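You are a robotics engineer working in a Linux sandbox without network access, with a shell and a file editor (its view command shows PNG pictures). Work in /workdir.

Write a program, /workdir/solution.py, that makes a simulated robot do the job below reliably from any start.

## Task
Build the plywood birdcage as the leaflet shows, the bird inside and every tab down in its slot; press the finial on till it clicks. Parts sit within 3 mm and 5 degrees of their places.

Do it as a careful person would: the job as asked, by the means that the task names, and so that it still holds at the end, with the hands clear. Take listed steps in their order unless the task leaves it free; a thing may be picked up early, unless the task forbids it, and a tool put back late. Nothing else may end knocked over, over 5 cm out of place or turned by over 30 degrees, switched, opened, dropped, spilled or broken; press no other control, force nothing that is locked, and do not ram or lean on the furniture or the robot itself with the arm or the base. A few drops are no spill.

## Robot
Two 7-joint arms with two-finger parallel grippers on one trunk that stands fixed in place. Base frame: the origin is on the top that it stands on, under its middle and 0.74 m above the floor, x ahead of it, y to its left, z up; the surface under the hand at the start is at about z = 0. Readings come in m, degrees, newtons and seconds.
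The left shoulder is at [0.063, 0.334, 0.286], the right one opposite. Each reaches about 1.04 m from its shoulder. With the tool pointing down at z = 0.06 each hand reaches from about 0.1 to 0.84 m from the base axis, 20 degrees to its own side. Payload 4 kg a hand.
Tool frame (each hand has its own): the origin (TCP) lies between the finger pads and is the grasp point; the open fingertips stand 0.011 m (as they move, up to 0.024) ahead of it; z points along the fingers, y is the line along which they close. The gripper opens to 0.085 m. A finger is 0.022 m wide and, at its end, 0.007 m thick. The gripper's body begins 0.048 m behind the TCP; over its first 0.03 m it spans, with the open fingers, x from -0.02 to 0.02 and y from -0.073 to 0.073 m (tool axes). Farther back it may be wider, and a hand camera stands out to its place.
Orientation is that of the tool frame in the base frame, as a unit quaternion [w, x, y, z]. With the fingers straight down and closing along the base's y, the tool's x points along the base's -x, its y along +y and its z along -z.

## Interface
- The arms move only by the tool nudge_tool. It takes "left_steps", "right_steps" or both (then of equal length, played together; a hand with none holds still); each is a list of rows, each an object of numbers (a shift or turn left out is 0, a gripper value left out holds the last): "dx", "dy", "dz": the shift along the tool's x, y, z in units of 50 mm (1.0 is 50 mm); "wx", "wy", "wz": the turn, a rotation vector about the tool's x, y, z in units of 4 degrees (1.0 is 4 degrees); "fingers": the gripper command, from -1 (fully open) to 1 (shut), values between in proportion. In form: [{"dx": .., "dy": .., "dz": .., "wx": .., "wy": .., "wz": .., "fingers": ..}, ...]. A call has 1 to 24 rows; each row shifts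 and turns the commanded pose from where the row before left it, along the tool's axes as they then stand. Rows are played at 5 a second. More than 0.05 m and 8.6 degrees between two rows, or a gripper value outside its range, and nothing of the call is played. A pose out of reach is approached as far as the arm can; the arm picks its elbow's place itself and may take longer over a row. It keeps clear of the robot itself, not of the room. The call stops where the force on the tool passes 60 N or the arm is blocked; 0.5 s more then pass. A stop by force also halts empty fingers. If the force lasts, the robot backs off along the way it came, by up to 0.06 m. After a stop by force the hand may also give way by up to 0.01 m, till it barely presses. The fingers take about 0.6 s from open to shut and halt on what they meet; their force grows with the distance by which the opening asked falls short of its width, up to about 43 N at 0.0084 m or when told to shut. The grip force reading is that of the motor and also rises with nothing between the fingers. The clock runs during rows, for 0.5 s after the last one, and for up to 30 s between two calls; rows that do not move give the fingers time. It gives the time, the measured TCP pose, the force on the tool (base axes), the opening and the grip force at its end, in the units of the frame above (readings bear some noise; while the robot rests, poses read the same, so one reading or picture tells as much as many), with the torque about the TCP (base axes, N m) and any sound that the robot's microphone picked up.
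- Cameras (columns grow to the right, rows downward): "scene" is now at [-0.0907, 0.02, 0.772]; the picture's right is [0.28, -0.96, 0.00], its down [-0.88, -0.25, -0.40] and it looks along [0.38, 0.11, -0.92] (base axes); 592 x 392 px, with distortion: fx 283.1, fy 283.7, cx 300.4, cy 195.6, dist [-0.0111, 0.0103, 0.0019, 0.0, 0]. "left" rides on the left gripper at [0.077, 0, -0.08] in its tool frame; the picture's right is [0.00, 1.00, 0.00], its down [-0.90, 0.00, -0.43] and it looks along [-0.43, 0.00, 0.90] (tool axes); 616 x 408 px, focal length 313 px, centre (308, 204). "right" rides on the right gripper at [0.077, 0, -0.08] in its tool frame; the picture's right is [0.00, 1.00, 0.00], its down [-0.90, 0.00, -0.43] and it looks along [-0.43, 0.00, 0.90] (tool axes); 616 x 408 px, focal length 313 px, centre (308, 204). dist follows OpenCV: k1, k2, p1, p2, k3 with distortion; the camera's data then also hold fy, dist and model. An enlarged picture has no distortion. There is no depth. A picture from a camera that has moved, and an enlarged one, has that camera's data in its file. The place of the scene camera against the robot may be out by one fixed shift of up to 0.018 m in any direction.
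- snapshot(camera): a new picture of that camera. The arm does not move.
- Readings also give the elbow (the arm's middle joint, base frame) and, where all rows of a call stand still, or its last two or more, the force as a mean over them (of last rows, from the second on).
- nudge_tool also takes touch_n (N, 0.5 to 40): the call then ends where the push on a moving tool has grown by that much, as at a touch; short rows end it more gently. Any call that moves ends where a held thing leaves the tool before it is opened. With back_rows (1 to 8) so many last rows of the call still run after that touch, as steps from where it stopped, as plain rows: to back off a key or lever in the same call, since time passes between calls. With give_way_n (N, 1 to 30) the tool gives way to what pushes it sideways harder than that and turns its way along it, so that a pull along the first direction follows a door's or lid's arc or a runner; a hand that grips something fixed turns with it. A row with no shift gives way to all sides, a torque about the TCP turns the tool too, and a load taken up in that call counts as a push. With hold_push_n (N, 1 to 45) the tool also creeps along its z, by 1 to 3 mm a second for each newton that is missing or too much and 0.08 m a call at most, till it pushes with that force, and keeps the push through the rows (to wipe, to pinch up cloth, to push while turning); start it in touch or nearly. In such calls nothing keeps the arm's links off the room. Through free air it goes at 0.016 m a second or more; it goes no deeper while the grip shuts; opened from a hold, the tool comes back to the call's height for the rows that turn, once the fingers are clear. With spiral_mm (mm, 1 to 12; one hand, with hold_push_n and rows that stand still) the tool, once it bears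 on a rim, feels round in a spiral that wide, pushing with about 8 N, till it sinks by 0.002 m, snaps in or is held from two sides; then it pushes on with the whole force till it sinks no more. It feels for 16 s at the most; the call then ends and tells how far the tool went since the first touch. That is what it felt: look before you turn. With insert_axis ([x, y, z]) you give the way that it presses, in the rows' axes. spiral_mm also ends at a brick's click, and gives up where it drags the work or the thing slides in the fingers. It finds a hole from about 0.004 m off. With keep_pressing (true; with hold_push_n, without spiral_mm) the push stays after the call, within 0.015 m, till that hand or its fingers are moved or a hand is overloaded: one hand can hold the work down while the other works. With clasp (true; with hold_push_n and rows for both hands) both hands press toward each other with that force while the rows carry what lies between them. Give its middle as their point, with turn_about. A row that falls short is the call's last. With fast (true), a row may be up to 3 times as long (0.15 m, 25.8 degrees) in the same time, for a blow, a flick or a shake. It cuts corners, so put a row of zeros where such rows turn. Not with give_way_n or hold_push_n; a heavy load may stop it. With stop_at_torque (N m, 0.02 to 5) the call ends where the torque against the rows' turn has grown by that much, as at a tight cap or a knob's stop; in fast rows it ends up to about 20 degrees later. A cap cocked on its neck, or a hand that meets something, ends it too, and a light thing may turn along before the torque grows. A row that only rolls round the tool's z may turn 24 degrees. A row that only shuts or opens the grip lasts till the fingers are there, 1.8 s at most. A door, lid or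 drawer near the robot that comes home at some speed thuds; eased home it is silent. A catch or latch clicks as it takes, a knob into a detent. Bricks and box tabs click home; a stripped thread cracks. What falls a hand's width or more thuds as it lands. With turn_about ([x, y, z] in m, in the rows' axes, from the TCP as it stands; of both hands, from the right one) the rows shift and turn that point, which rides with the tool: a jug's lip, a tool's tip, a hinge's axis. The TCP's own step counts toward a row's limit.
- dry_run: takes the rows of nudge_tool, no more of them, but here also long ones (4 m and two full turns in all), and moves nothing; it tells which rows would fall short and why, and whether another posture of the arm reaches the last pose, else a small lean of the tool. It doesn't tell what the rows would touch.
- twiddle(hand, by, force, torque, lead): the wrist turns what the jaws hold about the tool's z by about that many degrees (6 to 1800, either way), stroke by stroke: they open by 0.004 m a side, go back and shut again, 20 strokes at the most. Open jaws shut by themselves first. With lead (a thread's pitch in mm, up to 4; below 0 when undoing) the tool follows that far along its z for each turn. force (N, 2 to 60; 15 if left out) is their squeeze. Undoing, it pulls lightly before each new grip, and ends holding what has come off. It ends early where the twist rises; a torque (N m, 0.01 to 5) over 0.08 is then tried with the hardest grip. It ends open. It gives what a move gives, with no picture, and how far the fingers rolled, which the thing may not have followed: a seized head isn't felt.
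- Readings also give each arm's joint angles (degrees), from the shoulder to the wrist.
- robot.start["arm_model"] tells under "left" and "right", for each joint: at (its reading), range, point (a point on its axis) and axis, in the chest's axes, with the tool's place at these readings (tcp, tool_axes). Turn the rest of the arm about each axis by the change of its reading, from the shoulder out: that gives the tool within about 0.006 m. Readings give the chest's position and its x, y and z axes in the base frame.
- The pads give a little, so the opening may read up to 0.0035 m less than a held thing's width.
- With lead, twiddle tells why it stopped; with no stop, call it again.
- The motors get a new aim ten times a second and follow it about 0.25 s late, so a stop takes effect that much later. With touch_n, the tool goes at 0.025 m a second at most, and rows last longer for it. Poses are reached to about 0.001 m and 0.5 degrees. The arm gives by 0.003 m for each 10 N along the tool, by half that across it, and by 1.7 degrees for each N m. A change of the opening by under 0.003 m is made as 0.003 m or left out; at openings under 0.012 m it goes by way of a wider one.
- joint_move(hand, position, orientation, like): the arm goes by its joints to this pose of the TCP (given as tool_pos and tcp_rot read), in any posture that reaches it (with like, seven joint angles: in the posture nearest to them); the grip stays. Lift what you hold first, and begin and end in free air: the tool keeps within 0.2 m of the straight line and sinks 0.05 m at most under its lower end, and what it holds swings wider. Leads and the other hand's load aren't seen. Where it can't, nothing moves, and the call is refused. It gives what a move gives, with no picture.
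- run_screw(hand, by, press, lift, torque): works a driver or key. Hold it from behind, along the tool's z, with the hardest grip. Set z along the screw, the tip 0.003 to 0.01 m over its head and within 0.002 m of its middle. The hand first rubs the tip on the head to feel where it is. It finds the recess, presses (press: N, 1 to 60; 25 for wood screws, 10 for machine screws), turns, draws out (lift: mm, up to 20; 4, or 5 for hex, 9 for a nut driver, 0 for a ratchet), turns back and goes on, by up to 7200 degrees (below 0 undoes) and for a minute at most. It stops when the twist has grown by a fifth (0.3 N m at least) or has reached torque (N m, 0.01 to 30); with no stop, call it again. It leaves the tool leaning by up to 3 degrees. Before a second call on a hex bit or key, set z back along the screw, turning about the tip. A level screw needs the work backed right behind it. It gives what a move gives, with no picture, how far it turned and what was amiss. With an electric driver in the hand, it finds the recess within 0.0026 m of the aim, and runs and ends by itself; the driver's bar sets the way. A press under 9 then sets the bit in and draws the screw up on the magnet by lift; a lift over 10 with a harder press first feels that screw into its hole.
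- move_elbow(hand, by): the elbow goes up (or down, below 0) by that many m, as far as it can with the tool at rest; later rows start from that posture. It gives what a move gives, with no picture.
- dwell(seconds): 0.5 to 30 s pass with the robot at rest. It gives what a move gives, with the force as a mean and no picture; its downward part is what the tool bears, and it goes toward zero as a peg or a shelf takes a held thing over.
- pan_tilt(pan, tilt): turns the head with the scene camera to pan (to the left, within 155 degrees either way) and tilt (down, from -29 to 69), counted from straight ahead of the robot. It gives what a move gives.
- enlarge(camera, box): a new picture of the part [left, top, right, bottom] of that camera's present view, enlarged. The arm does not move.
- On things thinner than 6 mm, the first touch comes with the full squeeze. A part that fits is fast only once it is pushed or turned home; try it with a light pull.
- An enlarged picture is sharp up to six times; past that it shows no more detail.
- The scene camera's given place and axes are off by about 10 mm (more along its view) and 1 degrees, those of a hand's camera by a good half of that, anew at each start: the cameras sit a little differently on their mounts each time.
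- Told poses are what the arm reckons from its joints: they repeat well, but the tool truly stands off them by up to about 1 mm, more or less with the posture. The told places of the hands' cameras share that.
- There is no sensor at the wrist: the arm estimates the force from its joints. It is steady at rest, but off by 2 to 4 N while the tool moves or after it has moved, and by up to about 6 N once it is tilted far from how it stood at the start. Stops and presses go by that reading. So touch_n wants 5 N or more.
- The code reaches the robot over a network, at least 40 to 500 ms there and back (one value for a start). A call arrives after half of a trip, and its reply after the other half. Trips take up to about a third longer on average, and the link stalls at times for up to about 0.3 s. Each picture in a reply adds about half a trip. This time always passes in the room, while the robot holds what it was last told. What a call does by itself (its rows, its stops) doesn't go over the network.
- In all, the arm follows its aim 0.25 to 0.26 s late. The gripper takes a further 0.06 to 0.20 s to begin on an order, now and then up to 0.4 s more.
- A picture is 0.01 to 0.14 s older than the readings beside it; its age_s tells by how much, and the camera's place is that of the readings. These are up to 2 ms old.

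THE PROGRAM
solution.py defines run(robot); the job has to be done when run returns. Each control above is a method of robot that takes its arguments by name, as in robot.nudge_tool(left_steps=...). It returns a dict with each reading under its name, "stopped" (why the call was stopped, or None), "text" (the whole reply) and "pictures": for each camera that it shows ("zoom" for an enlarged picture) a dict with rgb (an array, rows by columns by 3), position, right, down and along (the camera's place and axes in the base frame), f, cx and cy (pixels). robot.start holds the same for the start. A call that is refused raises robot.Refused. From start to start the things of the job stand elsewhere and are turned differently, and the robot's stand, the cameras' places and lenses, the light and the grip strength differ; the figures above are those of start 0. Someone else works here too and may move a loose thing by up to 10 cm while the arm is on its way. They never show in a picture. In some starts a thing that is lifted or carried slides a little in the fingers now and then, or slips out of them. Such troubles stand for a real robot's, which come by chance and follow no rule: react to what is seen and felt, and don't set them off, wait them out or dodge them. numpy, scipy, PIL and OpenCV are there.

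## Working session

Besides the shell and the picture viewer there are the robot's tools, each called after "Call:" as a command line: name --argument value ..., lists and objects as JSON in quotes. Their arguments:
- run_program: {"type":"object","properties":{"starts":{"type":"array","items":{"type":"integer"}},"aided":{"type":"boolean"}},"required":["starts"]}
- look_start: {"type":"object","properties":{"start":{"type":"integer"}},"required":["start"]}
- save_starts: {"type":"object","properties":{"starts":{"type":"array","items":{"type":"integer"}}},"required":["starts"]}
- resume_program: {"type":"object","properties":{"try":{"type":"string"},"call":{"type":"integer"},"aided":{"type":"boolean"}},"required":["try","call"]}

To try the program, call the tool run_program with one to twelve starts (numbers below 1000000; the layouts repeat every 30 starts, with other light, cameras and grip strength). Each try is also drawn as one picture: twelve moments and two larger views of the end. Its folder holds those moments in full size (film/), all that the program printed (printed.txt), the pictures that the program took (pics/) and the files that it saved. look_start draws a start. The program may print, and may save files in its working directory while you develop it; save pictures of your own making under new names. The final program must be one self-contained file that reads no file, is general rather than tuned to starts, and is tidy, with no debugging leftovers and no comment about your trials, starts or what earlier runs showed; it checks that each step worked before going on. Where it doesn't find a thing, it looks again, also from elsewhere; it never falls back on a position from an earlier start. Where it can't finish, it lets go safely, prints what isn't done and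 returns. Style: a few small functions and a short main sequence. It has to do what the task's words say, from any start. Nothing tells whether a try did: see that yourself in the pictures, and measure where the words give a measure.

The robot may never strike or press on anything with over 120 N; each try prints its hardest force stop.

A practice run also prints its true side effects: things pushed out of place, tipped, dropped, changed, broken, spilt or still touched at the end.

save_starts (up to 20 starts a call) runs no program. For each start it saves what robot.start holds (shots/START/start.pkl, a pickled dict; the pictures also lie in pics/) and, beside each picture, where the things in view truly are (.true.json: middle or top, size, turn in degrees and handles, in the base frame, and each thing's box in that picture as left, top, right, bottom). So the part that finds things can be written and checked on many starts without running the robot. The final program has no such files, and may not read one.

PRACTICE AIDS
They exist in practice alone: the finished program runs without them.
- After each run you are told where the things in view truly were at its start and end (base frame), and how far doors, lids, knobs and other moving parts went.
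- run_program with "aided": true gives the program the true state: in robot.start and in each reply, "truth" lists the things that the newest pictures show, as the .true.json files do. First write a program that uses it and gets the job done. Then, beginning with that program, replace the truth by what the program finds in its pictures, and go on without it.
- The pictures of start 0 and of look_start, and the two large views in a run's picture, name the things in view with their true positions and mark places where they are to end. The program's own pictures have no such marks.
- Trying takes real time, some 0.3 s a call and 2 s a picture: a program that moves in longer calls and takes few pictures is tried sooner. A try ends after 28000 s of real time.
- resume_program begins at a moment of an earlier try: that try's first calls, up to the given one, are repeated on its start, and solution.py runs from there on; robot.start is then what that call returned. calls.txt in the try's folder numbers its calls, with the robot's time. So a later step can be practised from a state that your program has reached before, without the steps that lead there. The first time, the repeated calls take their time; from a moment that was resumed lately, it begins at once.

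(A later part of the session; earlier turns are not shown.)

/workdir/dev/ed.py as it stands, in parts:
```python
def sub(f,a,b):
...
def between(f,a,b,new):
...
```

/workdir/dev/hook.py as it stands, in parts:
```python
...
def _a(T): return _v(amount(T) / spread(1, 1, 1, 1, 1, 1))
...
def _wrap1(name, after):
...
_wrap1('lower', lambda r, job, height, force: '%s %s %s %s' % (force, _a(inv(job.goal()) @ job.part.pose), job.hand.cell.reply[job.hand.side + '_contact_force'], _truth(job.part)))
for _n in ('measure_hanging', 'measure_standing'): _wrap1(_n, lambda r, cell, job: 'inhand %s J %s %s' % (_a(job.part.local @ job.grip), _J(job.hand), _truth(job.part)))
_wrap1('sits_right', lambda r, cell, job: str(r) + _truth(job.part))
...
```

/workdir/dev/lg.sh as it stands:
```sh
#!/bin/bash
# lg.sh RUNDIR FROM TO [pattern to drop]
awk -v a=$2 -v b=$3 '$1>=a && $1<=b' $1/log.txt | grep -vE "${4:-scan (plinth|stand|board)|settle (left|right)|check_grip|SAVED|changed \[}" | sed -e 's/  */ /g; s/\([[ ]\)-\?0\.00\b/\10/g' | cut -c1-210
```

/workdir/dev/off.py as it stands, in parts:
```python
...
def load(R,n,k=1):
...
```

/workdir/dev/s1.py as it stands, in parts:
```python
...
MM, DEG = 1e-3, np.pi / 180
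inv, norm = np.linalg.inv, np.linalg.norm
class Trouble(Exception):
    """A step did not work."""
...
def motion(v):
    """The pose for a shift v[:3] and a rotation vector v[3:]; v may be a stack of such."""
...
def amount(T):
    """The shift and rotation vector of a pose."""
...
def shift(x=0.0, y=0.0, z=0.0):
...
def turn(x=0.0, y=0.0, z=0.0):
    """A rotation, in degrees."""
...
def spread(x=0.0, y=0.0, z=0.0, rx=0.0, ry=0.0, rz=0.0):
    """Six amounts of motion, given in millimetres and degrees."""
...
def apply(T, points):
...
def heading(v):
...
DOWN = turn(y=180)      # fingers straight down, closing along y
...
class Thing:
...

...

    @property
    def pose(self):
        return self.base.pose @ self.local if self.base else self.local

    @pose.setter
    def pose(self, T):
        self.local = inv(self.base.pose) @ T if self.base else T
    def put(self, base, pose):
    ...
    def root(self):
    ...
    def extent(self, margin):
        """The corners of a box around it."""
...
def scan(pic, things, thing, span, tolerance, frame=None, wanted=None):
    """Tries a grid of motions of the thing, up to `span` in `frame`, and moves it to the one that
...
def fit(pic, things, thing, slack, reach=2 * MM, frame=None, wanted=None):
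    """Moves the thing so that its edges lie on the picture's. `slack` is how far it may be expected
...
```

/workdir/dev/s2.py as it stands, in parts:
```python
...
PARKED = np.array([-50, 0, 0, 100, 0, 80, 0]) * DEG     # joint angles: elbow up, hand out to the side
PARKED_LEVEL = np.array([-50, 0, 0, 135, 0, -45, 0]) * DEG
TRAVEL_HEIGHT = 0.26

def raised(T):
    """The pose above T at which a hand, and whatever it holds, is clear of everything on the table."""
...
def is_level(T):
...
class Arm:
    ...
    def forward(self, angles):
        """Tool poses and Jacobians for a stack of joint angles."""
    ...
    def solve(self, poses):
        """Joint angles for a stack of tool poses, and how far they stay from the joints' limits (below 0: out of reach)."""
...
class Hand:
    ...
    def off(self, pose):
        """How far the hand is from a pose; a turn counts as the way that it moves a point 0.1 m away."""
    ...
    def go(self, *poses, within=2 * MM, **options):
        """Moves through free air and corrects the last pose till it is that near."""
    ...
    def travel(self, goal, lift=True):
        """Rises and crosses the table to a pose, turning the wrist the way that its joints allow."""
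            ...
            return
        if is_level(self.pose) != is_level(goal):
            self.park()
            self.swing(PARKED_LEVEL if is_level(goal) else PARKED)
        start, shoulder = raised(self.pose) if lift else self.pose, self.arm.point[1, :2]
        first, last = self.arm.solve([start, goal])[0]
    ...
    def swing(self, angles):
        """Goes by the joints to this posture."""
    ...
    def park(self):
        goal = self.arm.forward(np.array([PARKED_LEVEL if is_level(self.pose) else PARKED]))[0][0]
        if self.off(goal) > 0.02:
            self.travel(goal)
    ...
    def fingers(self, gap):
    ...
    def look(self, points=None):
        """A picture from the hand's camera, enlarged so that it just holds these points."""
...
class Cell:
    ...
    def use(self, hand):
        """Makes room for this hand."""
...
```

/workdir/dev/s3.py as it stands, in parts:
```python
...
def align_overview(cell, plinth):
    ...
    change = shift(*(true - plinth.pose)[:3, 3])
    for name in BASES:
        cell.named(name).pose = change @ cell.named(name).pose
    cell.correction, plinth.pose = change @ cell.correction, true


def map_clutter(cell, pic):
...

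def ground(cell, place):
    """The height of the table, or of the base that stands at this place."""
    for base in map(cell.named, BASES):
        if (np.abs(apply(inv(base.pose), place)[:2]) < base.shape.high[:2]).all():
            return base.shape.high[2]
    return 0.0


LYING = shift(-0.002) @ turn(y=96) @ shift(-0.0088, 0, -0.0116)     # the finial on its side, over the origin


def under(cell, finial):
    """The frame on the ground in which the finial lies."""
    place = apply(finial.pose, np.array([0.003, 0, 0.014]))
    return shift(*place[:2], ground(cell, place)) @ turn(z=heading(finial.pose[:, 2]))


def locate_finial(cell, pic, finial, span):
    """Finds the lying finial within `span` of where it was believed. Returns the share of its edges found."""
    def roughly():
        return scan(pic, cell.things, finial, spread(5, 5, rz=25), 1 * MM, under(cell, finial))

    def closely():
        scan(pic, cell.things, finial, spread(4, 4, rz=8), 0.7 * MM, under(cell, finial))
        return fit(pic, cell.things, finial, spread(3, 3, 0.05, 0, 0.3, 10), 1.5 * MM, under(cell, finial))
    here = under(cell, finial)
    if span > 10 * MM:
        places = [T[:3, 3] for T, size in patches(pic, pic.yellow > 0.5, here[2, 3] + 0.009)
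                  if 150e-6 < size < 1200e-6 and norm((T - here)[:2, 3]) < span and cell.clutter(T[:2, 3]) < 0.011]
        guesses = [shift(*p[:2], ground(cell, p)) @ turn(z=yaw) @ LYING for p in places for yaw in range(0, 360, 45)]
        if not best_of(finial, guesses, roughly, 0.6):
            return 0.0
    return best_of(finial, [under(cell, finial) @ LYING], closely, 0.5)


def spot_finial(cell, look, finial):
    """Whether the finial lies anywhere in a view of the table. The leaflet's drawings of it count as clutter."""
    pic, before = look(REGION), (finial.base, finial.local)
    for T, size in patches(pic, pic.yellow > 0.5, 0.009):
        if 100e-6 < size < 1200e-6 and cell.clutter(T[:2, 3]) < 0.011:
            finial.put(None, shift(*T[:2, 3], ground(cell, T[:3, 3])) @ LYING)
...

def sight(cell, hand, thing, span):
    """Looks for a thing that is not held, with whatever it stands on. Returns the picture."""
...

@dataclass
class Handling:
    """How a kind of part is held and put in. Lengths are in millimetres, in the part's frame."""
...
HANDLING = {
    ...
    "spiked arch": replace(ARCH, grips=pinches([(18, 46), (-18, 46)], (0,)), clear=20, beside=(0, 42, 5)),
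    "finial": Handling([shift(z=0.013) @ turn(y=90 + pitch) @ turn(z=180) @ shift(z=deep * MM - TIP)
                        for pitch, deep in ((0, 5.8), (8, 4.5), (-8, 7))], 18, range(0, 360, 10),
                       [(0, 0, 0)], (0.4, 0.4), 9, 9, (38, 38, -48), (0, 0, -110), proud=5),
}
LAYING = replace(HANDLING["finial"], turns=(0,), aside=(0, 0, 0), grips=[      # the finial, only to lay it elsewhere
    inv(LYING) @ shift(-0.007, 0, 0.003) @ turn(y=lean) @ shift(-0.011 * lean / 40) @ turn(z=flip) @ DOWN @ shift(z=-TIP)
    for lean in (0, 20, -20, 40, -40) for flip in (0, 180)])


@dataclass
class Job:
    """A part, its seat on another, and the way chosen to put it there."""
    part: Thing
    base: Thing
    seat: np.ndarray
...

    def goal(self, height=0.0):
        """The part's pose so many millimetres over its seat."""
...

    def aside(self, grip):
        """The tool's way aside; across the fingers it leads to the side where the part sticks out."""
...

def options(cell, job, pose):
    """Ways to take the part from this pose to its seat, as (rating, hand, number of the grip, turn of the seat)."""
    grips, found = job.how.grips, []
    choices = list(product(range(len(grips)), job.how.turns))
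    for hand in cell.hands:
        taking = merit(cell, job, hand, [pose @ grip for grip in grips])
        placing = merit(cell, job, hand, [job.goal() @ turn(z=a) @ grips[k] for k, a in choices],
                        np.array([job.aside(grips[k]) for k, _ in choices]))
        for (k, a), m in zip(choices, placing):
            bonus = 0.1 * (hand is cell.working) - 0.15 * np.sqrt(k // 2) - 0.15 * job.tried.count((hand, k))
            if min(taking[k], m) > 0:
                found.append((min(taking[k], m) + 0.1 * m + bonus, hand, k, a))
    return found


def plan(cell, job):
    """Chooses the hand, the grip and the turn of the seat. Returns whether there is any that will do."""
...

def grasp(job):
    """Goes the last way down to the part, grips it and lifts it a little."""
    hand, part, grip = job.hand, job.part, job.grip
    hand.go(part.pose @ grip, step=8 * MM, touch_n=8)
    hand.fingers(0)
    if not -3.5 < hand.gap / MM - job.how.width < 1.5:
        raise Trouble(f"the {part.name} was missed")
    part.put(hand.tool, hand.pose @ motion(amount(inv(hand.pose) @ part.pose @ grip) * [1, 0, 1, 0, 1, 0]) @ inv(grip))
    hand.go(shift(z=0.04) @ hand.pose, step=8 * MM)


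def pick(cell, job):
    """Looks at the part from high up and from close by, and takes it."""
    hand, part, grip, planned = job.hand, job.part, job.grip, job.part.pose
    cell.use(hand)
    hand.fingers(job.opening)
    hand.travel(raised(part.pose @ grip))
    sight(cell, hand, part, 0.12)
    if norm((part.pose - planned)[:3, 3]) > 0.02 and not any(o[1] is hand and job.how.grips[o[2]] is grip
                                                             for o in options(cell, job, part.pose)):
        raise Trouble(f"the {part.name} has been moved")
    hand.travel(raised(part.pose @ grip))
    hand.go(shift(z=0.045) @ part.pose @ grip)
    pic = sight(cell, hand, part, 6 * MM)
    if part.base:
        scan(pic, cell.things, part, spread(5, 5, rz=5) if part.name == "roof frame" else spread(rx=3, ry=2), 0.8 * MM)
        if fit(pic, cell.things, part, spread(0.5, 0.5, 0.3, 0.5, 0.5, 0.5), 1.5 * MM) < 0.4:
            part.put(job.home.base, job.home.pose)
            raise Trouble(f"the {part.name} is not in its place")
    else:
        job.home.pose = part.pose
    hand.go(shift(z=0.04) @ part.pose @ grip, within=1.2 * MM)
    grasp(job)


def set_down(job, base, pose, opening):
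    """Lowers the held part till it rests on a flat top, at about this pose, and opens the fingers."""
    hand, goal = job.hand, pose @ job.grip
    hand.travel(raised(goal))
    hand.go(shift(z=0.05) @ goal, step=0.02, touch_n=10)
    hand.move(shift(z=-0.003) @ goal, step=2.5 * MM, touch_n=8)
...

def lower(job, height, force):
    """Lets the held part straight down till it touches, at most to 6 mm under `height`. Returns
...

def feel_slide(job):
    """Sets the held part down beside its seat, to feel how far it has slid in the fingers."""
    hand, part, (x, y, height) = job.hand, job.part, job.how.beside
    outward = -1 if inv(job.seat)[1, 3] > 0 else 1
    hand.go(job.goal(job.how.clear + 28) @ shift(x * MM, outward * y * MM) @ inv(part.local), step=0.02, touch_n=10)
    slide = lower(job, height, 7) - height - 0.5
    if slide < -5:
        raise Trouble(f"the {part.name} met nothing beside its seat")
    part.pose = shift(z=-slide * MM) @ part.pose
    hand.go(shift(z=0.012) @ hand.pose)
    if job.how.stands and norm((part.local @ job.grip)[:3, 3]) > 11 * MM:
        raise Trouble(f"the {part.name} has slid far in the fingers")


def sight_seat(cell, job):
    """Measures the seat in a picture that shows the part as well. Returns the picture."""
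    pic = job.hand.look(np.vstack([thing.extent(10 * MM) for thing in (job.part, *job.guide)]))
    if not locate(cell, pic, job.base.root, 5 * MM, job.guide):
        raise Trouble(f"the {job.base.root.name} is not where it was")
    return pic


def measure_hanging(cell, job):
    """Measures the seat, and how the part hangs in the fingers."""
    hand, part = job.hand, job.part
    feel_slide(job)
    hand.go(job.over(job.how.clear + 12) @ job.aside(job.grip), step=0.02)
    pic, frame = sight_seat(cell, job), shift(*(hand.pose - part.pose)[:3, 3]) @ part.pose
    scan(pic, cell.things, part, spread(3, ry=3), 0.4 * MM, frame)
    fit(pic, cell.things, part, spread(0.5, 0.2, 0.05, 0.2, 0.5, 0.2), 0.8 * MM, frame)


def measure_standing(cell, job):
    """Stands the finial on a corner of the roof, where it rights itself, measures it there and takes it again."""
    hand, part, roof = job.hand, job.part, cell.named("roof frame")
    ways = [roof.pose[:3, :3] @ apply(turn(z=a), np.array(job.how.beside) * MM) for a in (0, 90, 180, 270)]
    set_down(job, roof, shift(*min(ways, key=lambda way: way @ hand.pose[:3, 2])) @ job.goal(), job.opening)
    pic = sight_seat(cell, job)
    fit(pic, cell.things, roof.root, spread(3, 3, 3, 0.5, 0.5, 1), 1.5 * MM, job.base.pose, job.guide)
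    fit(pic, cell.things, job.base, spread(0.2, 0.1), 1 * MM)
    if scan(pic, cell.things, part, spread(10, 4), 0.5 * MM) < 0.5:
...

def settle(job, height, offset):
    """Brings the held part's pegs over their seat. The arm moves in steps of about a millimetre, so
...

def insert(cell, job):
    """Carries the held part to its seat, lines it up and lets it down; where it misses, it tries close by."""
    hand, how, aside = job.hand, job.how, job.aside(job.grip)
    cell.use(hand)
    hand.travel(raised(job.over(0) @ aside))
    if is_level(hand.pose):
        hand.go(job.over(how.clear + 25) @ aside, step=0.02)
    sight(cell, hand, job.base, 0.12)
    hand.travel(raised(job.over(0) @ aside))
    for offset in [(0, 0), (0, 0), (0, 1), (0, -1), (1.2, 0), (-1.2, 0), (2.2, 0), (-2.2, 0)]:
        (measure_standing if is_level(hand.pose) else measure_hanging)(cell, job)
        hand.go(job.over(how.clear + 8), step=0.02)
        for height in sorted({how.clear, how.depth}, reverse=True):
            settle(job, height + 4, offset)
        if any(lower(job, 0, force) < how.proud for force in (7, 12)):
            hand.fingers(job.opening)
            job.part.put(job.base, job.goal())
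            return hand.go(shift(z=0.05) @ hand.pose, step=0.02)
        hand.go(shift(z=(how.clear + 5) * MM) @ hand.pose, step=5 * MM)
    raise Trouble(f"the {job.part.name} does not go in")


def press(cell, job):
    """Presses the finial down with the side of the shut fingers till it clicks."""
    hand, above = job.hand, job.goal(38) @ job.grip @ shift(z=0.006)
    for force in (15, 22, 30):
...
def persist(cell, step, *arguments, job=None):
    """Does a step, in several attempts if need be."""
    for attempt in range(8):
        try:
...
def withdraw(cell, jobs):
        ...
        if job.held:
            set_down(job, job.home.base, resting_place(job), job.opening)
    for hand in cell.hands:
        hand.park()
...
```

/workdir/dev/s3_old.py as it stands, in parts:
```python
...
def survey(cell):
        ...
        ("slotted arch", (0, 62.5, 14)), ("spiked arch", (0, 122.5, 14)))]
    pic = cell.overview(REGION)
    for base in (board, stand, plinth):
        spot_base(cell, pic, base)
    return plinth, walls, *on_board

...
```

View /tmp/m.png

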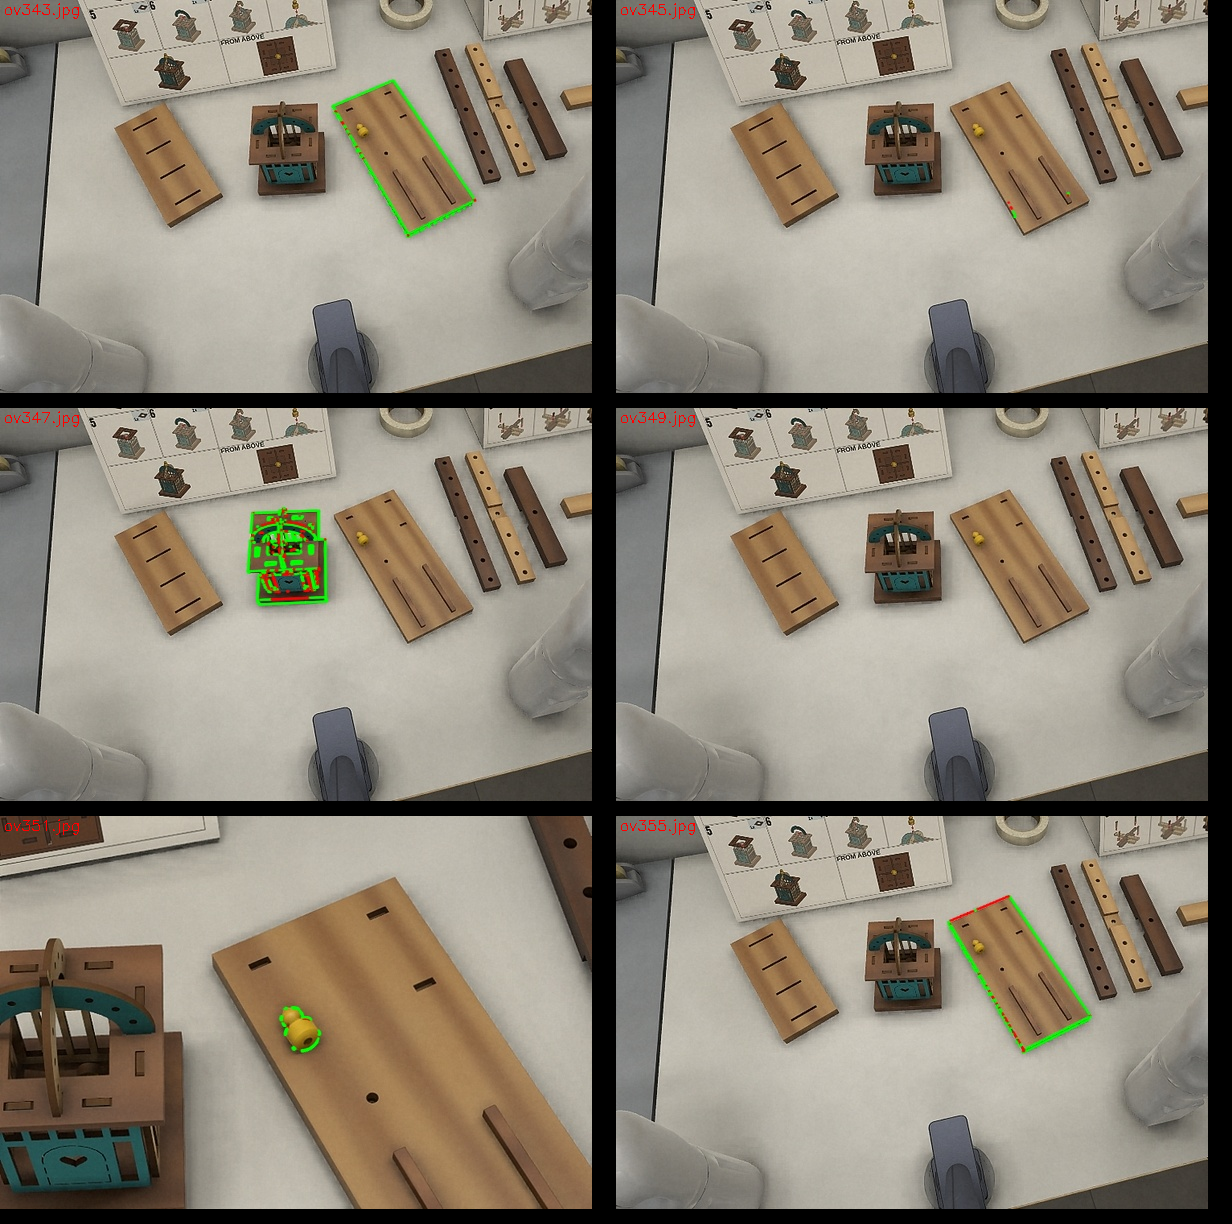

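```bash
cd /workdir; dev/lg.sh runs/032_start6 275 410 'best (board|stand|plinth)' | cut -c1-150 | head -50; grep -hE "best (board|stand|plinth|finial).*moved [0-9]{2,3}\." runs/0{29,32}_*/log.txt | awk '$1>56' | grep -v finial | cut -c1-140 | head; python3 - <<'E'
import json,glob
d=json.load(open(glob.glob('/workdir/shots/6/**/*scene*.true.json',recursive=True)[0]))
for t in (d if isinstance(d,list) else d['things']): print(t['name'],t.get('centre'),t.get('size'),t.get('yaw'),t.get('tilt'))
E
```

```text
283 512 spot_finial finial
285 512 best finial [0.62 0.62 0.60 0.54] moved 4.2 [336.63 -25.02 9.96 -180.00 84.00 -176.88]
285 512 best finial [0.40] moved 0.0 [336.63 -25.02 9.96 -180.00 84.00 -176.88]
286 519 spot_finial finial
288 519 best finial [1.00 0.40 0.25 0.21] moved 29.4 [301.11 61.69 27.96 -180.00 84.00 -100.71]
288 519 best finial [0] moved 0.0 [301.11 61.69 27.96 -180.00 84.00 -100.71]
289 519 best finial [0.56 0.53 0.52 0.48] moved 0.0 [330.05 -26.20 9.96 180.00 84.00 180.00]
291 528 spot_finial finial
293 528 best finial [0.54 0.53 0.50 0.48] moved 0.0 [331.80 -25.50 9.96 180.00 84.00 180.00]
297 543 spot_finial finial
299 543 best finial [0.77 0.58 0.58 0.52] moved 4.0 [809.72 -106.06 9.96 -180.00 84.00 161.25]
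299 543 best finial [0.27] moved 0.0 [809.72 -106.06 9.96 -180.00 84.00 161.25]
300 543 best finial [0.65 0.51 0.48 0.42] moved 4.0 [722.37 -21.55 9.96 -180.00 84.00 161.25]
300 543 best finial [0.33] moved 0.0 [722.37 -21.55 9.96 -180.00 84.00 161.25]
301 543 best finial [0.51 0.51 0.49 0.48] moved 0.0 [331.97 -26.75 9.96 180.00 84.00 180.00]
302 543 best finial [0.36 0.31 0.30 0.26] moved 0.0 [322.62 66.07 27.96 180.00 84.00 180.00]
306 560 spot_finial finial
308 560 best finial [0.52 0.51 0.50 0.49] moved 0.0 [331.39 -24.89 9.96 180.00 84.00 180.00]
308 560 regroup finial
318 577 spot_finial finial
322 582 best finial [0.63 0.60 0.59 0.51] moved 3.5 [335.75 -22.84 9.96 180.00 84.00 173.75]
322 582 best finial [0.47] moved 0.0 [335.75 -22.84 9.96 180.00 84.00 173.75]
324 587 spot_finial finial
326 587 best finial [0.54 0.53 0.51 0.47] moved 0.0 [330.52 -27.24 9.96 180.00 84.00 180.00]
328 596 spot_finial finial
330 596 best finial [0.53 0.52 0.51 0.50] moved 0.0 [331.42 -24.88 9.96 180.00 84.00 180.00]
334 611 spot_finial finial
336 611 best finial [0.73 0.58 0.57 0.49] moved 4.1 [810.95 -107.03 9.96 180.00 84.00 158.12]
336 611 best finial [0.33] moved 0.0 [810.95 -107.03 9.96 180.00 84.00 158.12]
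337 611 best finial [0.63 0.51 0.48 0.41] moved 3.2 [722.21 -22.25 9.96 -180.00 84.00 161.25]
337 611 best finial [0.35] moved 0.0 [722.21 -22.25 9.96 -180.00 84.00 161.25]
338 611 best finial [0.51 0.50 0.49 0.49] moved 0.0 [331.23 -27.85 9.96 180.00 84.00 180.00]
339 611 best finial [0.47 0.44 0.41 0.38] moved 0.0 [329.03 88.99 27.96 180.00 84.00 180.00]
340 611 best finial [0.35 0.31 0.30 0.28] moved 0.0 [321.92 65.40 27.96 180.00 84.00 180.00]
344 629 spot_finial finial
346 629 best finial [0.55 0.51 0.50 0.49] moved 0.0 [331.80 -26.07 9.96 180.00 84.00 180.00]
346 629 regroup finial
356 645 spot_finial finial
360 651 best finial [0.62 0.62 0.61 0.54] moved 4.2 [336.63 -25.02 9.96 -180.00 84.00 -176.88]
360 651 best finial [0.50] moved 0.0 [336.63 -25.02 9.96 -180.00 84.00 -176.88]
362 657 spot_finial finial
364 657 best finial [0.55 0.51 0.49 0.48] moved 0.0 [331.04 -26.42 9.96 180.00 84.00 180.00]
367 668 spot_finial finial
369 668 best finial [0.54 0.53 0.50 0.48] moved 0.0 [331.66 -24.28 9.96 180.00 84.00 180.00]
373 682 spot_finial finial
375 682 best finial [0.83 0.73 0.61 0.52] moved 5.2 [808.68 -106.54 9.96 180.00 84.00 158.12]
375 682 best finial [0.51] moved 1.3 [809.49 -107.54 9.96 -180.00 84.00 163.72]
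375 682 lay_elsewhere finial
375 682 plan NONE calls 0
375 682 plan finial right 8 seat [-10.93 83.69 23.96 -180.00 84.00 -150.00] calls 0
366   753    best stand [0.95 0.95 0.68 0.68] moved 428.1 [367.92 -153.78 0.00 0.00 0.00 96.86]
232   478    best stand [0.95 0.95 0.75 0.73] moved 413.2 [330.47 -167.87 0.00 0.00 0.00 104.15]
405   838    best stand [0.99 0.91 0.91 0.73] moved 10.3 [320.24 -156.76 0.00 0.00 0.00 105.03]
cage plinth [0.32, 0.083, 0.009] [0.116, 0.116, 0.018] -18.0 0
cage door [0.164, 0.282, 0.06] [0.078, 0.004, 0.11] -95.0 0
cage side [0.224, 0.277, 0.06] [0.078, 0.004, 0.11] -95.0 0
cage side [0.283, 0.272, 0.06] [0.078, 0.004, 0.11] -95.0 0
cage side [0.343, 0.267, 0.06] [0.078, 0.004, 0.11] -95.0 0
yellow bird [0.391, -0.135, 0.04] [0.048, 0.012, 0.069] -94.0 0
roof frame [0.299, -0.155, 0.025] [0.108, 0.108, 0.006] -94.0 0
slotted arch [0.444, -0.165, 0.035] [0.1, 0.004, 0.053] -94.0 0
spiked arch [0.504, -0.169, 0.04] [0.1, 0.004, 0.062] -94.0 0
yellow finial [0.435, 0.122, 0.008] [0.018, 0.018, 0.028] 76.0 102
birdcage leaflet [0.619, 0.168, 0.133] [0.42, 0.193, 0.265] -97.0 0
slotted stand [0.254, 0.275, 0.009] [0.1, 0.23, 0.018] -95.0 0
parts board [0.381, -0.161, 0.011] [0.13, 0.285, 0.022] -94.0 0
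dark arm [0.388, -0.318, 0.008] [0.3, 0.03, 0.016] 0.0 0
pale arm [0.388, -0.383, 0.008] [0.3, 0.03, 0.016] 0.0 0
tape dispenser [0.678, 0.58, 0.036] [0.15, 0.058, 0.072] -76.0 0
```

```bash
cd /workdir; cp -r dev dev_bak_0700; cat dev/ed.py; python3 - <<'E'
exec(open('/workdir/dev/ed.py').read())
import re
s=open('/workdir/dev/s1.py').read()
s=re.sub(r'FINIAL_PROFILE = .*\n','FINIAL_PROFILE = [(7, 0), (9, 1.5), (9, 10.8), (3.5, 15.4), (6.5, 19.3), (6.4, 22.2), (1.9, 27.8)]\n',s)
open('/workdir/dev/s1.py','w').write(s)

# ---- s2: flip the wrist where it is needed
sub('s2.py','PARKED_LEVEL = np.array([-50, 0, 0, 135, 0, -45, 0]) * DEG\n','')
sub('s2.py','''        if is_level(self.pose) != is_level(goal):
            self.park()
            self.swing(PARKED_LEVEL if is_level(goal) else PARKED)
''','''        if is_level(goal) and not is_level(self.pose):
            self.travel(goal @ turn(y=-90))
            return self.swing(self.arm.solve([goal])[0][0])
        if is_level(self.pose) and not is_level(goal):
            self.go(raised(self.pose))
            self.swing(self.arm.solve([self.pose @ turn(y=-90)])[0][0])
''')
sub('s2.py','''        goal = self.arm.forward(np.array([PARKED_LEVEL if is_level(self.pose) else PARKED]))[0][0]
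''','''        goal = self.arm.forward(PARKED[None])[0][0]
''')

# ---- s3: finding the finial
between('s3.py','def ground(cell, place):','def sight(cell, hand, thing, span):','''def ground(cell, place):
    """The height of the table, or of the flat top that lies over it at this place."""
    tops = [thing for thing in map(cell.named, ("roof frame", *BASES)) if thing.base is not None or thing.name in BASES]
    return max([0.0] + [apply(top.pose, top.shape.high)[2] for top in tops
                        if (np.abs(apply(inv(top.pose), place)[:2]) < top.shape.high[:2]).all()])


def resting(tilt, height):
    """The finial over the origin, with its axis tilted and the middle of its weight that many millimetres up."""
    return shift(z=height * MM) @ turn(y=tilt) @ shift(z=-0.011)


LYING = resting(102, 8.8)
ON_SIDE, ON_END = [LYING, resting(90, 9)], [resting(0, 11), resting(180, 17)]


def under(cell, finial):
    """The frame on the ground in which the finial rests."""
    place = apply(finial.pose, np.array([0, 0, 0.011]))
    return shift(*place[:2], ground(cell, place)) @ turn(z=heading(finial.pose[:, 1]) - 90)


def yellow_places(cell, pic):
    """Where something small and yellow rests. The leaflet's drawings of the finial count as clutter."""
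    found = [np.r_[T[:2, 3], z] for z in (0, 0.016, 0.114) for T, size in patches(pic, pic.yellow > 0.5, z + 0.01)
             if 120e-6 < size < 1200e-6]
    return [place for place in found if abs(ground(cell, place) - place[2]) < 4 * MM and cell.clutter(place[:2]) < 0.011
            and (place.clip(REGION[0], REGION[-1]) == place)[:2].all()]


def locate_finial(cell, pic, finial, span):
    """Finds the loose finial within `span` of where it was believed. Returns the share of its edges found."""
    def roughly():
        return scan(pic, [finial], finial, spread(5, 5, rz=25), 1 * MM, under(cell, finial))

    def closely():
        scan(pic, [finial], finial, spread(4, 4, rz=8), 0.7 * MM, under(cell, finial))
        return fit(pic, [finial], finial, spread(3, 3, 0.1, 0, 0.3, 10), 1.5 * MM, under(cell, finial))
    here = under(cell, finial)
    if span > 10 * MM:
        places = [shift(*(np.r_[place[:2], ground(cell, place)] - here[:3, 3])) @ here
                  for place in yellow_places(cell, pic) if norm(place[:2] - here[:2, 3]) < span]
        rests = [turn(z=yaw) @ LYING for yaw in range(0, 360, 45)] + ON_END
        if not best_of(finial, [place @ rest for place in places for rest in rests], roughly, 0.7):
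            return 0.0
    rests = [rest for rest in ON_SIDE + ON_END if abs(rest[2, 2] - finial.pose[2, 2]) < 0.5]
    return best_of(finial, [under(cell, finial) @ rest for rest in rests], closely, 0.5)


def spot_finial(cell, look, finial):
    """Whether the finial rests anywhere in a view of the table."""
    before = finial.pose
    for place in yellow_places(cell, look(REGION)):
        finial.pose = shift(*place) @ LYING
        if locate_finial(cell, look(finial.extent(0.03)), finial, 0.025):
            return True
    finial.pose = before
    return False


''')
between('s3.py','    "finial": Handling([shift(z=0.013)','@dataclass\nclass Job:','''    "finial": Handling([shift(z=0.013) @ turn(y=90 + pitch) @ turn(z=180) @ shift(z=deep * MM - TIP)
                        for pitch, deep in ((-8, 7), (0, 5.6), (8, 4))]
                       + [shift(z=TIP + 0.001) @ turn(z=a) @ DOWN for a in range(0, 360, 45)], 18, range(0, 360, 10),
                       [(0, 0, 0)], (0.4, 0.4), 9, 9, (41, 41, -48), (0, 0, -110), proud=5),
}
LOW_PINCHES = [inv(LYING) @ shift(-0.0045, 0, height * MM) @ turn(x=roll, y=lean) @ shift(-0.011 * lean / 40)
               @ turn(z=flip) @ DOWN @ shift(z=-TIP)
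               for lean, roll, height in ((0, 0, 1), (-12, 0, 2.7), (20, 0, 3), (-20, 0, 3), (0, 10, 5), (0, -10, 5),
                                          (40, 0, 1), (-40, 0, 1)) for flip in (0, 180)]
LAYING = replace(HANDLING["finial"], turns=(0, 90, 180, 270), aside=(0, 0, 0),     # the finial, only to lay it elsewhere
                 grips=LOW_PINCHES + [turn(z=a) @ grip for a in (90, 180, 270) for grip in LOW_PINCHES[-2:]])


''')
between('s3.py','def options(cell, job, pose):','def plan(cell, job):','''def options(cell, job, pose):
    """Ways to take the part from this pose to its seat, as (rating, hand, number of the grip, turn of the seat)."""
    grips, found = job.how.grips, []
    for hand in cell.hands:
        for k, taking in enumerate(merit(cell, job, hand, [pose @ grip for grip in grips])):
            if taking > 0:
                placing = merit(cell, job, hand, [job.goal() @ turn(z=a) @ grips[k] for a in job.how.turns], job.aside(grips[k]))
                bonus = 0.1 * (hand is cell.working) - 0.1 * np.sqrt(k) - 0.15 * job.tried.count((hand, k))
                found += [(min(taking, m) + 0.1 * m + bonus, hand, k, a) for a, m in zip(job.how.turns, placing) if m > 0]
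    return found


''')
between('s3.py','def grasp(job):','def lower(job, height, force):','''def grasp(job):
    """Goes the last way down to the part, grips it and lifts it a little."""
    hand, part, grip = job.hand, job.part, job.grip
    hand.move(part.pose @ grip, step=8 * MM, touch_n=8)
    if hand.off(part.pose @ grip) > 3.5 * MM:
        raise Trouble(f"the fingers did not get down to the {part.name}")
    hand.fingers(0)
    if not -3.5 < hand.gap / MM - job.how.width < 1.5:
        raise Trouble(f"the {part.name} was missed")
    part.put(hand.tool, hand.pose @ motion(amount(inv(hand.pose) @ part.pose @ grip) * [1, 0, 1, 0, 1, 0]) @ inv(grip))
    hand.go(shift(z=0.04) @ hand.pose, step=8 * MM)


def see_slide(cell, job):
    """Looks how far the held finial has slid down in the fingers. Returns whether it has stayed nearly as it was taken."""
    pic = job.hand.look(job.part.extent(12 * MM))
    return scan(pic, cell.things, job.part, spread(z=10), 0.5 * MM, shift(*job.part.pose[:3, 3])) > 0.6 and job.slid < 3 * MM


def pick(cell, job):
    """Looks at the part from high up and from close by, and takes it."""
    hand, part, grip = job.hand, job.part, job.grip
    cell.use(hand)
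    hand.fingers(job.opening)
    hand.travel(raised(part.pose @ grip))
    sight(cell, hand, part, 0.12)
    if merit(cell, job, hand, [part.pose @ grip])[0] < -0.25:
        raise Trouble(f"the {part.name} has been moved")
    hand.travel(raised(part.pose @ grip))
    hand.go(shift(z=0.045) @ part.pose @ grip)
    pic = sight(cell, hand, part, 6 * MM)
    if part.base:
        scan(pic, cell.things, part, spread(5, 5, rz=5) if part.name == "roof frame" else spread(rx=3, ry=2), 0.8 * MM)
        if fit(pic, cell.things, part, spread(0.5, 0.5, 0.3, 0.5, 0.5, 0.5), 1.5 * MM) < 0.4:
            part.put(job.home.base, job.home.pose)
            raise Trouble(f"the {part.name} is not in its place")
    else:
        job.home.pose = part.pose
    hand.go(shift(z=0.04) @ part.pose @ grip, within=1.2 * MM)
    grasp(job)
    if part.name == "finial" and not see_slide(cell, job):
        set_down(job, None, job.home.pose, 0.025)
        job.tried.pop()
        raise Trouble("the finial has slid in the fingers")


def set_down(job, base, pose, above=0.065):
    """Lowers the held part till it rests on a flat top, at about this pose, and opens the fingers."""
    hand, goal = job.hand, pose @ job.grip
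    hand.go(shift(z=above) @ goal, step=0.02, touch_n=10)
    hand.move(shift(z=-0.003) @ goal, step=2.5 * MM, touch_n=8)
    hand.fingers(job.opening)
    job.part.put(base, pose)


def lay_elsewhere(cell, job):
    """Lays the finial on the board in such a way that a hand can take it as it has to be held."""
    board, finial = cell.named("board"), job.part
    for y, yaw in product((0.092, 0.035), range(0, 360, 30)):
        move = Job(finial, board, shift(0, y, board.shape.high[2]) @ turn(z=yaw) @ LYING, [], LAYING)
        if max([option[0] for option in options(cell, job, move.goal())], default=0) > 0.6 and plan(cell, move):
            job.hand = move.hand
            pick(cell, move)
            move.hand.travel(raised(move.goal() @ move.grip))
            set_down(move, None, move.goal(), 0.03)
            move.hand.go(raised(move.hand.pose), step=0.02)
            return find(cell, finial, spot_finial)


''')
sub('s3.py','''    def goal(self, height=0.0):''','''    @property
    def slid(self):
        """How far the held part has slid in the fingers."""
        return norm((self.part.local @ self.grip)[:3, 3])

    def goal(self, height=0.0):''')
sub('s3.py','''    def aside(self, grip):''','''    def beside(self, height):
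        """The part's pose at that height, a little outside its seat."""
        x, y, _ = np.array(self.how.beside) * MM
        return self.goal(height) @ shift(x, -y if inv(self.seat)[1, 3] > 0 else y)

    def aside(self, grip):''')
between('s3.py','def feel_slide(job):','def settle(job, height, offset):','''def feel_slide(job):
    """Sets the held part down beside its seat, to feel how far it has slid in the fingers."""
    part, height = job.part, job.how.beside[2]
    job.hand.go(job.beside(job.how.clear + 28) @ inv(part.local), step=0.02, touch_n=10)
    slide = lower(job, height, 7) - height - 0.5
    if slide < -5:
        raise Trouble(f"the {part.name} met nothing beside its seat")
    part.pose = shift(z=-slide * MM) @ part.pose


def regrip(cell, job):
    """Lets the part that rests beside its seat right itself between the open fingers, and takes it afresh."""
    job.hand.fingers(0.012)
    job.part.put(job.base, job.beside(job.how.beside[2]))
    scan(job.hand.look(job.part.extent(15 * MM)), cell.things, job.part, spread(x=4), 0.4 * MM)
    grasp(job)


def sight_seat(cell, job):
    """Measures the seat in a picture that shows the part as well. Returns the picture."""
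    pic = job.hand.look(np.vstack([thing.extent(10 * MM) for thing in (job.part, *job.guide)]))
    if not locate(cell, pic, job.base.root, 5 * MM, job.guide):
        raise Trouble(f"the {job.base.root.name} is not where it was")
    return pic


def measure_plate(cell, job, afresh):
    """Measures the seat, and how the part hangs in the fingers. One that is held off its middle turns as it slides."""
    hand, part = job.hand, job.part
    feel_slide(job)
    lopsided = abs(apply(job.grip, np.array([0, 0, 0.012]))[0]) > 3 * MM
    if job.how.stands and (afresh or lopsided and job.slid > 2.2 * MM):
        regrip(cell, job)
        feel_slide(job)
    hand.go(shift(z=0.012) @ hand.pose, job.over(job.how.clear + 12) @ job.aside(job.grip), step=0.02)
    pic, frame = sight_seat(cell, job), shift(*(hand.pose - part.pose)[:3, 3]) @ part.pose
    if job.how.stands:      # seen on edge, it shows only how it sits across the fingers
        fit(pic, cell.things, part, spread(y=0.2, rx=0.2, rz=0.2), 0.8 * MM, frame)
    else:
        scan(pic, cell.things, part, spread(3, ry=3), 0.4 * MM, frame)
        fit(pic, cell.things, part, spread(0.5, 0.2, 0.05, 0.2, 0.5, 0.2), 0.8 * MM, frame)


def measure_finial(cell, job, afresh):
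    """Measures the spike and the finial. A level hand first stands the finial on a corner of the
    roof, where it rights itself, and takes it again from there."""
    hand, part, roof = job.hand, job.part, cell.named("roof frame")
    if is_level(hand.pose):
        ways = [roof.pose[:3, :3] @ apply(turn(z=a), np.array(job.how.beside) * MM) for a in (0, 90, 180, 270)]
        set_down(job, roof, shift(*min(ways, key=lambda way: way @ hand.pose[:3, 2])) @ job.goal())
    else:
        hand.go(job.over(30), step=0.02)
    pic = sight_seat(cell, job)
    fit(pic, cell.things, roof.root, spread(3, 3, 3, 0.5, 0.5, 1), 1.5 * MM, job.base.pose, job.guide)
    fit(pic, cell.things, job.base, spread(0.2, 0.1), 1 * MM)
    if not job.held:
        if scan(pic, cell.things, part, spread(10, 4), 0.5 * MM) < 0.5:
            part.put(None, part.pose)
            raise Trouble("the finial does not stand on the roof")
        fit(pic, cell.things, part, spread(1, 1), 0.8 * MM)
        grasp(job)
        hand.go(shift(z=0.04) @ hand.pose, step=0.02)
    see_slide(cell, job)


''')
between('s3.py','def insert(cell, job):','def press(cell, job):','''def insert(cell, job):
    """Carries the held part to its seat, lines it up and lets it down; where it misses, it tries close by."""
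    hand, how, aside = job.hand, job.how, job.aside(job.grip)
    cell.use(hand)
    hand.travel(raised(job.over(0) @ aside))
    if is_level(hand.pose):
        hand.go(job.over(how.clear + 25) @ aside, step=0.02)
    before = job.goal()
    sight(cell, hand, job.base, 0.12)
    if norm((job.goal() - before)[:3, 3]) > 0.01:
        hand.travel(raised(job.over(0) @ aside))
    for k, offset in enumerate([(0, 0), (0, 0), (0, 0), (0, 1), (0, -1), (1.2, 0), (-1.2, 0), (2.2, 0), (-2.2, 0)]):
        (measure_finial if job.part.name == "finial" else measure_plate)(cell, job, afresh=k in (2, 5))
        hand.go(job.over(how.clear + 8), step=0.02)
        for height in sorted({how.clear, how.depth}, reverse=True):
            settle(job, height + 4, offset)
        if any(lower(job, 0, force) < how.proud for force in (7, 12)):
            hand.fingers(job.opening)
            job.part.put(job.base, job.goal())
            return hand.go(shift(z=0.05) @ hand.pose, step=0.02)
        hand.go(shift(z=(how.clear + 5) * MM) @ hand.pose, step=5 * MM)
    raise Trouble(f"the {job.part.name} does not go in")


''')
sub('s3.py','''    for name in BASES:
        spot_base(cell, cell.overview, cell.named(name))
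    if job and job.held and job.how.stands:
        regrip(cell, job)
''','''    pic = cell.overview(REGION)
    for name in BASES:
        locate(cell, pic, cell.named(name), 0.12)
''')
sub('s3.py','for attempt in range(8):','for attempt in range(12):')
sub('s3.py','''            set_down(job, job.home.base, resting_place(job), job.opening)
''','''            job.hand.travel(raised(job.home.pose @ job.grip))
            set_down(job, job.home.base, job.home.pose)
''')
sub('hook.py',"for _n in ('measure_hanging', 'measure_standing'): _wrap1(_n, lambda r, cell, job:","for _n in ('measure_plate', 'measure_finial', 'see_slide'): _wrap1(_n, lambda r, cell, job:")
sub('hook.py',"'inhand %s J %s %s' % (_a(","'%s inhand %s J %s %s' % (r, _a(")
E
cat dev/t5.py
```

```text
def sub(f,a,b):
    f='/workdir/dev/'+f; s=open(f).read(); assert s.count(a)==1,(f,a,s.count(a)); open(f,'w').write(s.replace(a,b))
def between(f,a,b,new):
    f='/workdir/dev/'+f; s=open(f).read(); i=s.index(a); j=s.index(b,i) if b else len(s); open(f,'w').write(s[:i]+new+s[j:])
# planner on the true layouts
import sys,pickle,time,json,glob; sys.path.insert(0,'dev')
for f in('s1','s2','s3','ov'): exec(open(f'dev/{f}.py').read())
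class R: pass
for s in range(int(sys.argv[1]),int(sys.argv[2])):
    r=R(); r.start=pickle.load(open(f'shots/{s}/start.pkl','rb')); cell=Cell(r)
    T={t['name'].split()[-1]:t for t in json.load(open(f'shots/{s}/pics/000_scene.true.json'))['things']}
    T['leaflet']=[t for t in json.load(open(f'shots/{s}/pics/000_scene.true.json'))['things'] if t['name']=='birdcage leaflet'][0]
    jobs=unpack(cell); o=[]; t0=time.time()
    for n in BASES: t=T[n]; y=t['yaw']; cell.named(n).pose=shift(*t['centre'][:2])@turn(z=(y+45)%90-135 if n=='plinth' else y)
    ax=np.arange(0,.75,.003),np.arange(-.5,.55,.003); x,y=np.meshgrid(*ax,indexing='ij'); L=shift(*T['leaflet']['centre'][:2])@turn(z=T['leaflet']['yaw']+90)
    l=apply(inv(L),np.dstack([x,y,0*x])); d=np.minimum(l[...,0]+.096,.18-abs(l[...,1])); cell.clutter=RegularGridInterpolator(ax,d,bounds_error=False,fill_value=-1)
    for job in jobs[:8]:
        if plan(cell,job):
            h,g=job.hand,job.grip; cell.working=h
            o.append('%s%d(%.1f,%.1f)'%(h.side[0],job.tried[0][1],merit(cell,job,h,[job.part.pose@g])[0],merit(cell,job,h,[job.goal()@g],job.aside(g))[0]))
        else: o.append('NONE')
        job.part.put(job.base,job.goal())
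    job=jobs[8]; p=np.array(T['finial']['centre']); f=''; board=cell.named('board')
    moves=[Job(job.part,board,shift(0,y,.014)@turn(z=yaw)@LYING,[],LAYING) for y,yaw in product((.09,.03),range(0,360,30))]
    moves=[m for m in moves if max([q[0] for q in options(cell,job,m.goal())],default=0)>.6]
    for yaw in range(0,360,30):
        P=shift(*p[:2],ground(cell,p))@turn(z=yaw)@LYING; op=options(cell,job,P)
        f+=max(op,key=lambda q:q[0])[1].side[0] if op else '+' if any(options(cell,m,P) for m in moves) else 'X'
    print(s,*o,f,len(moves),round(time.time()-t0,1),flush=True)
```

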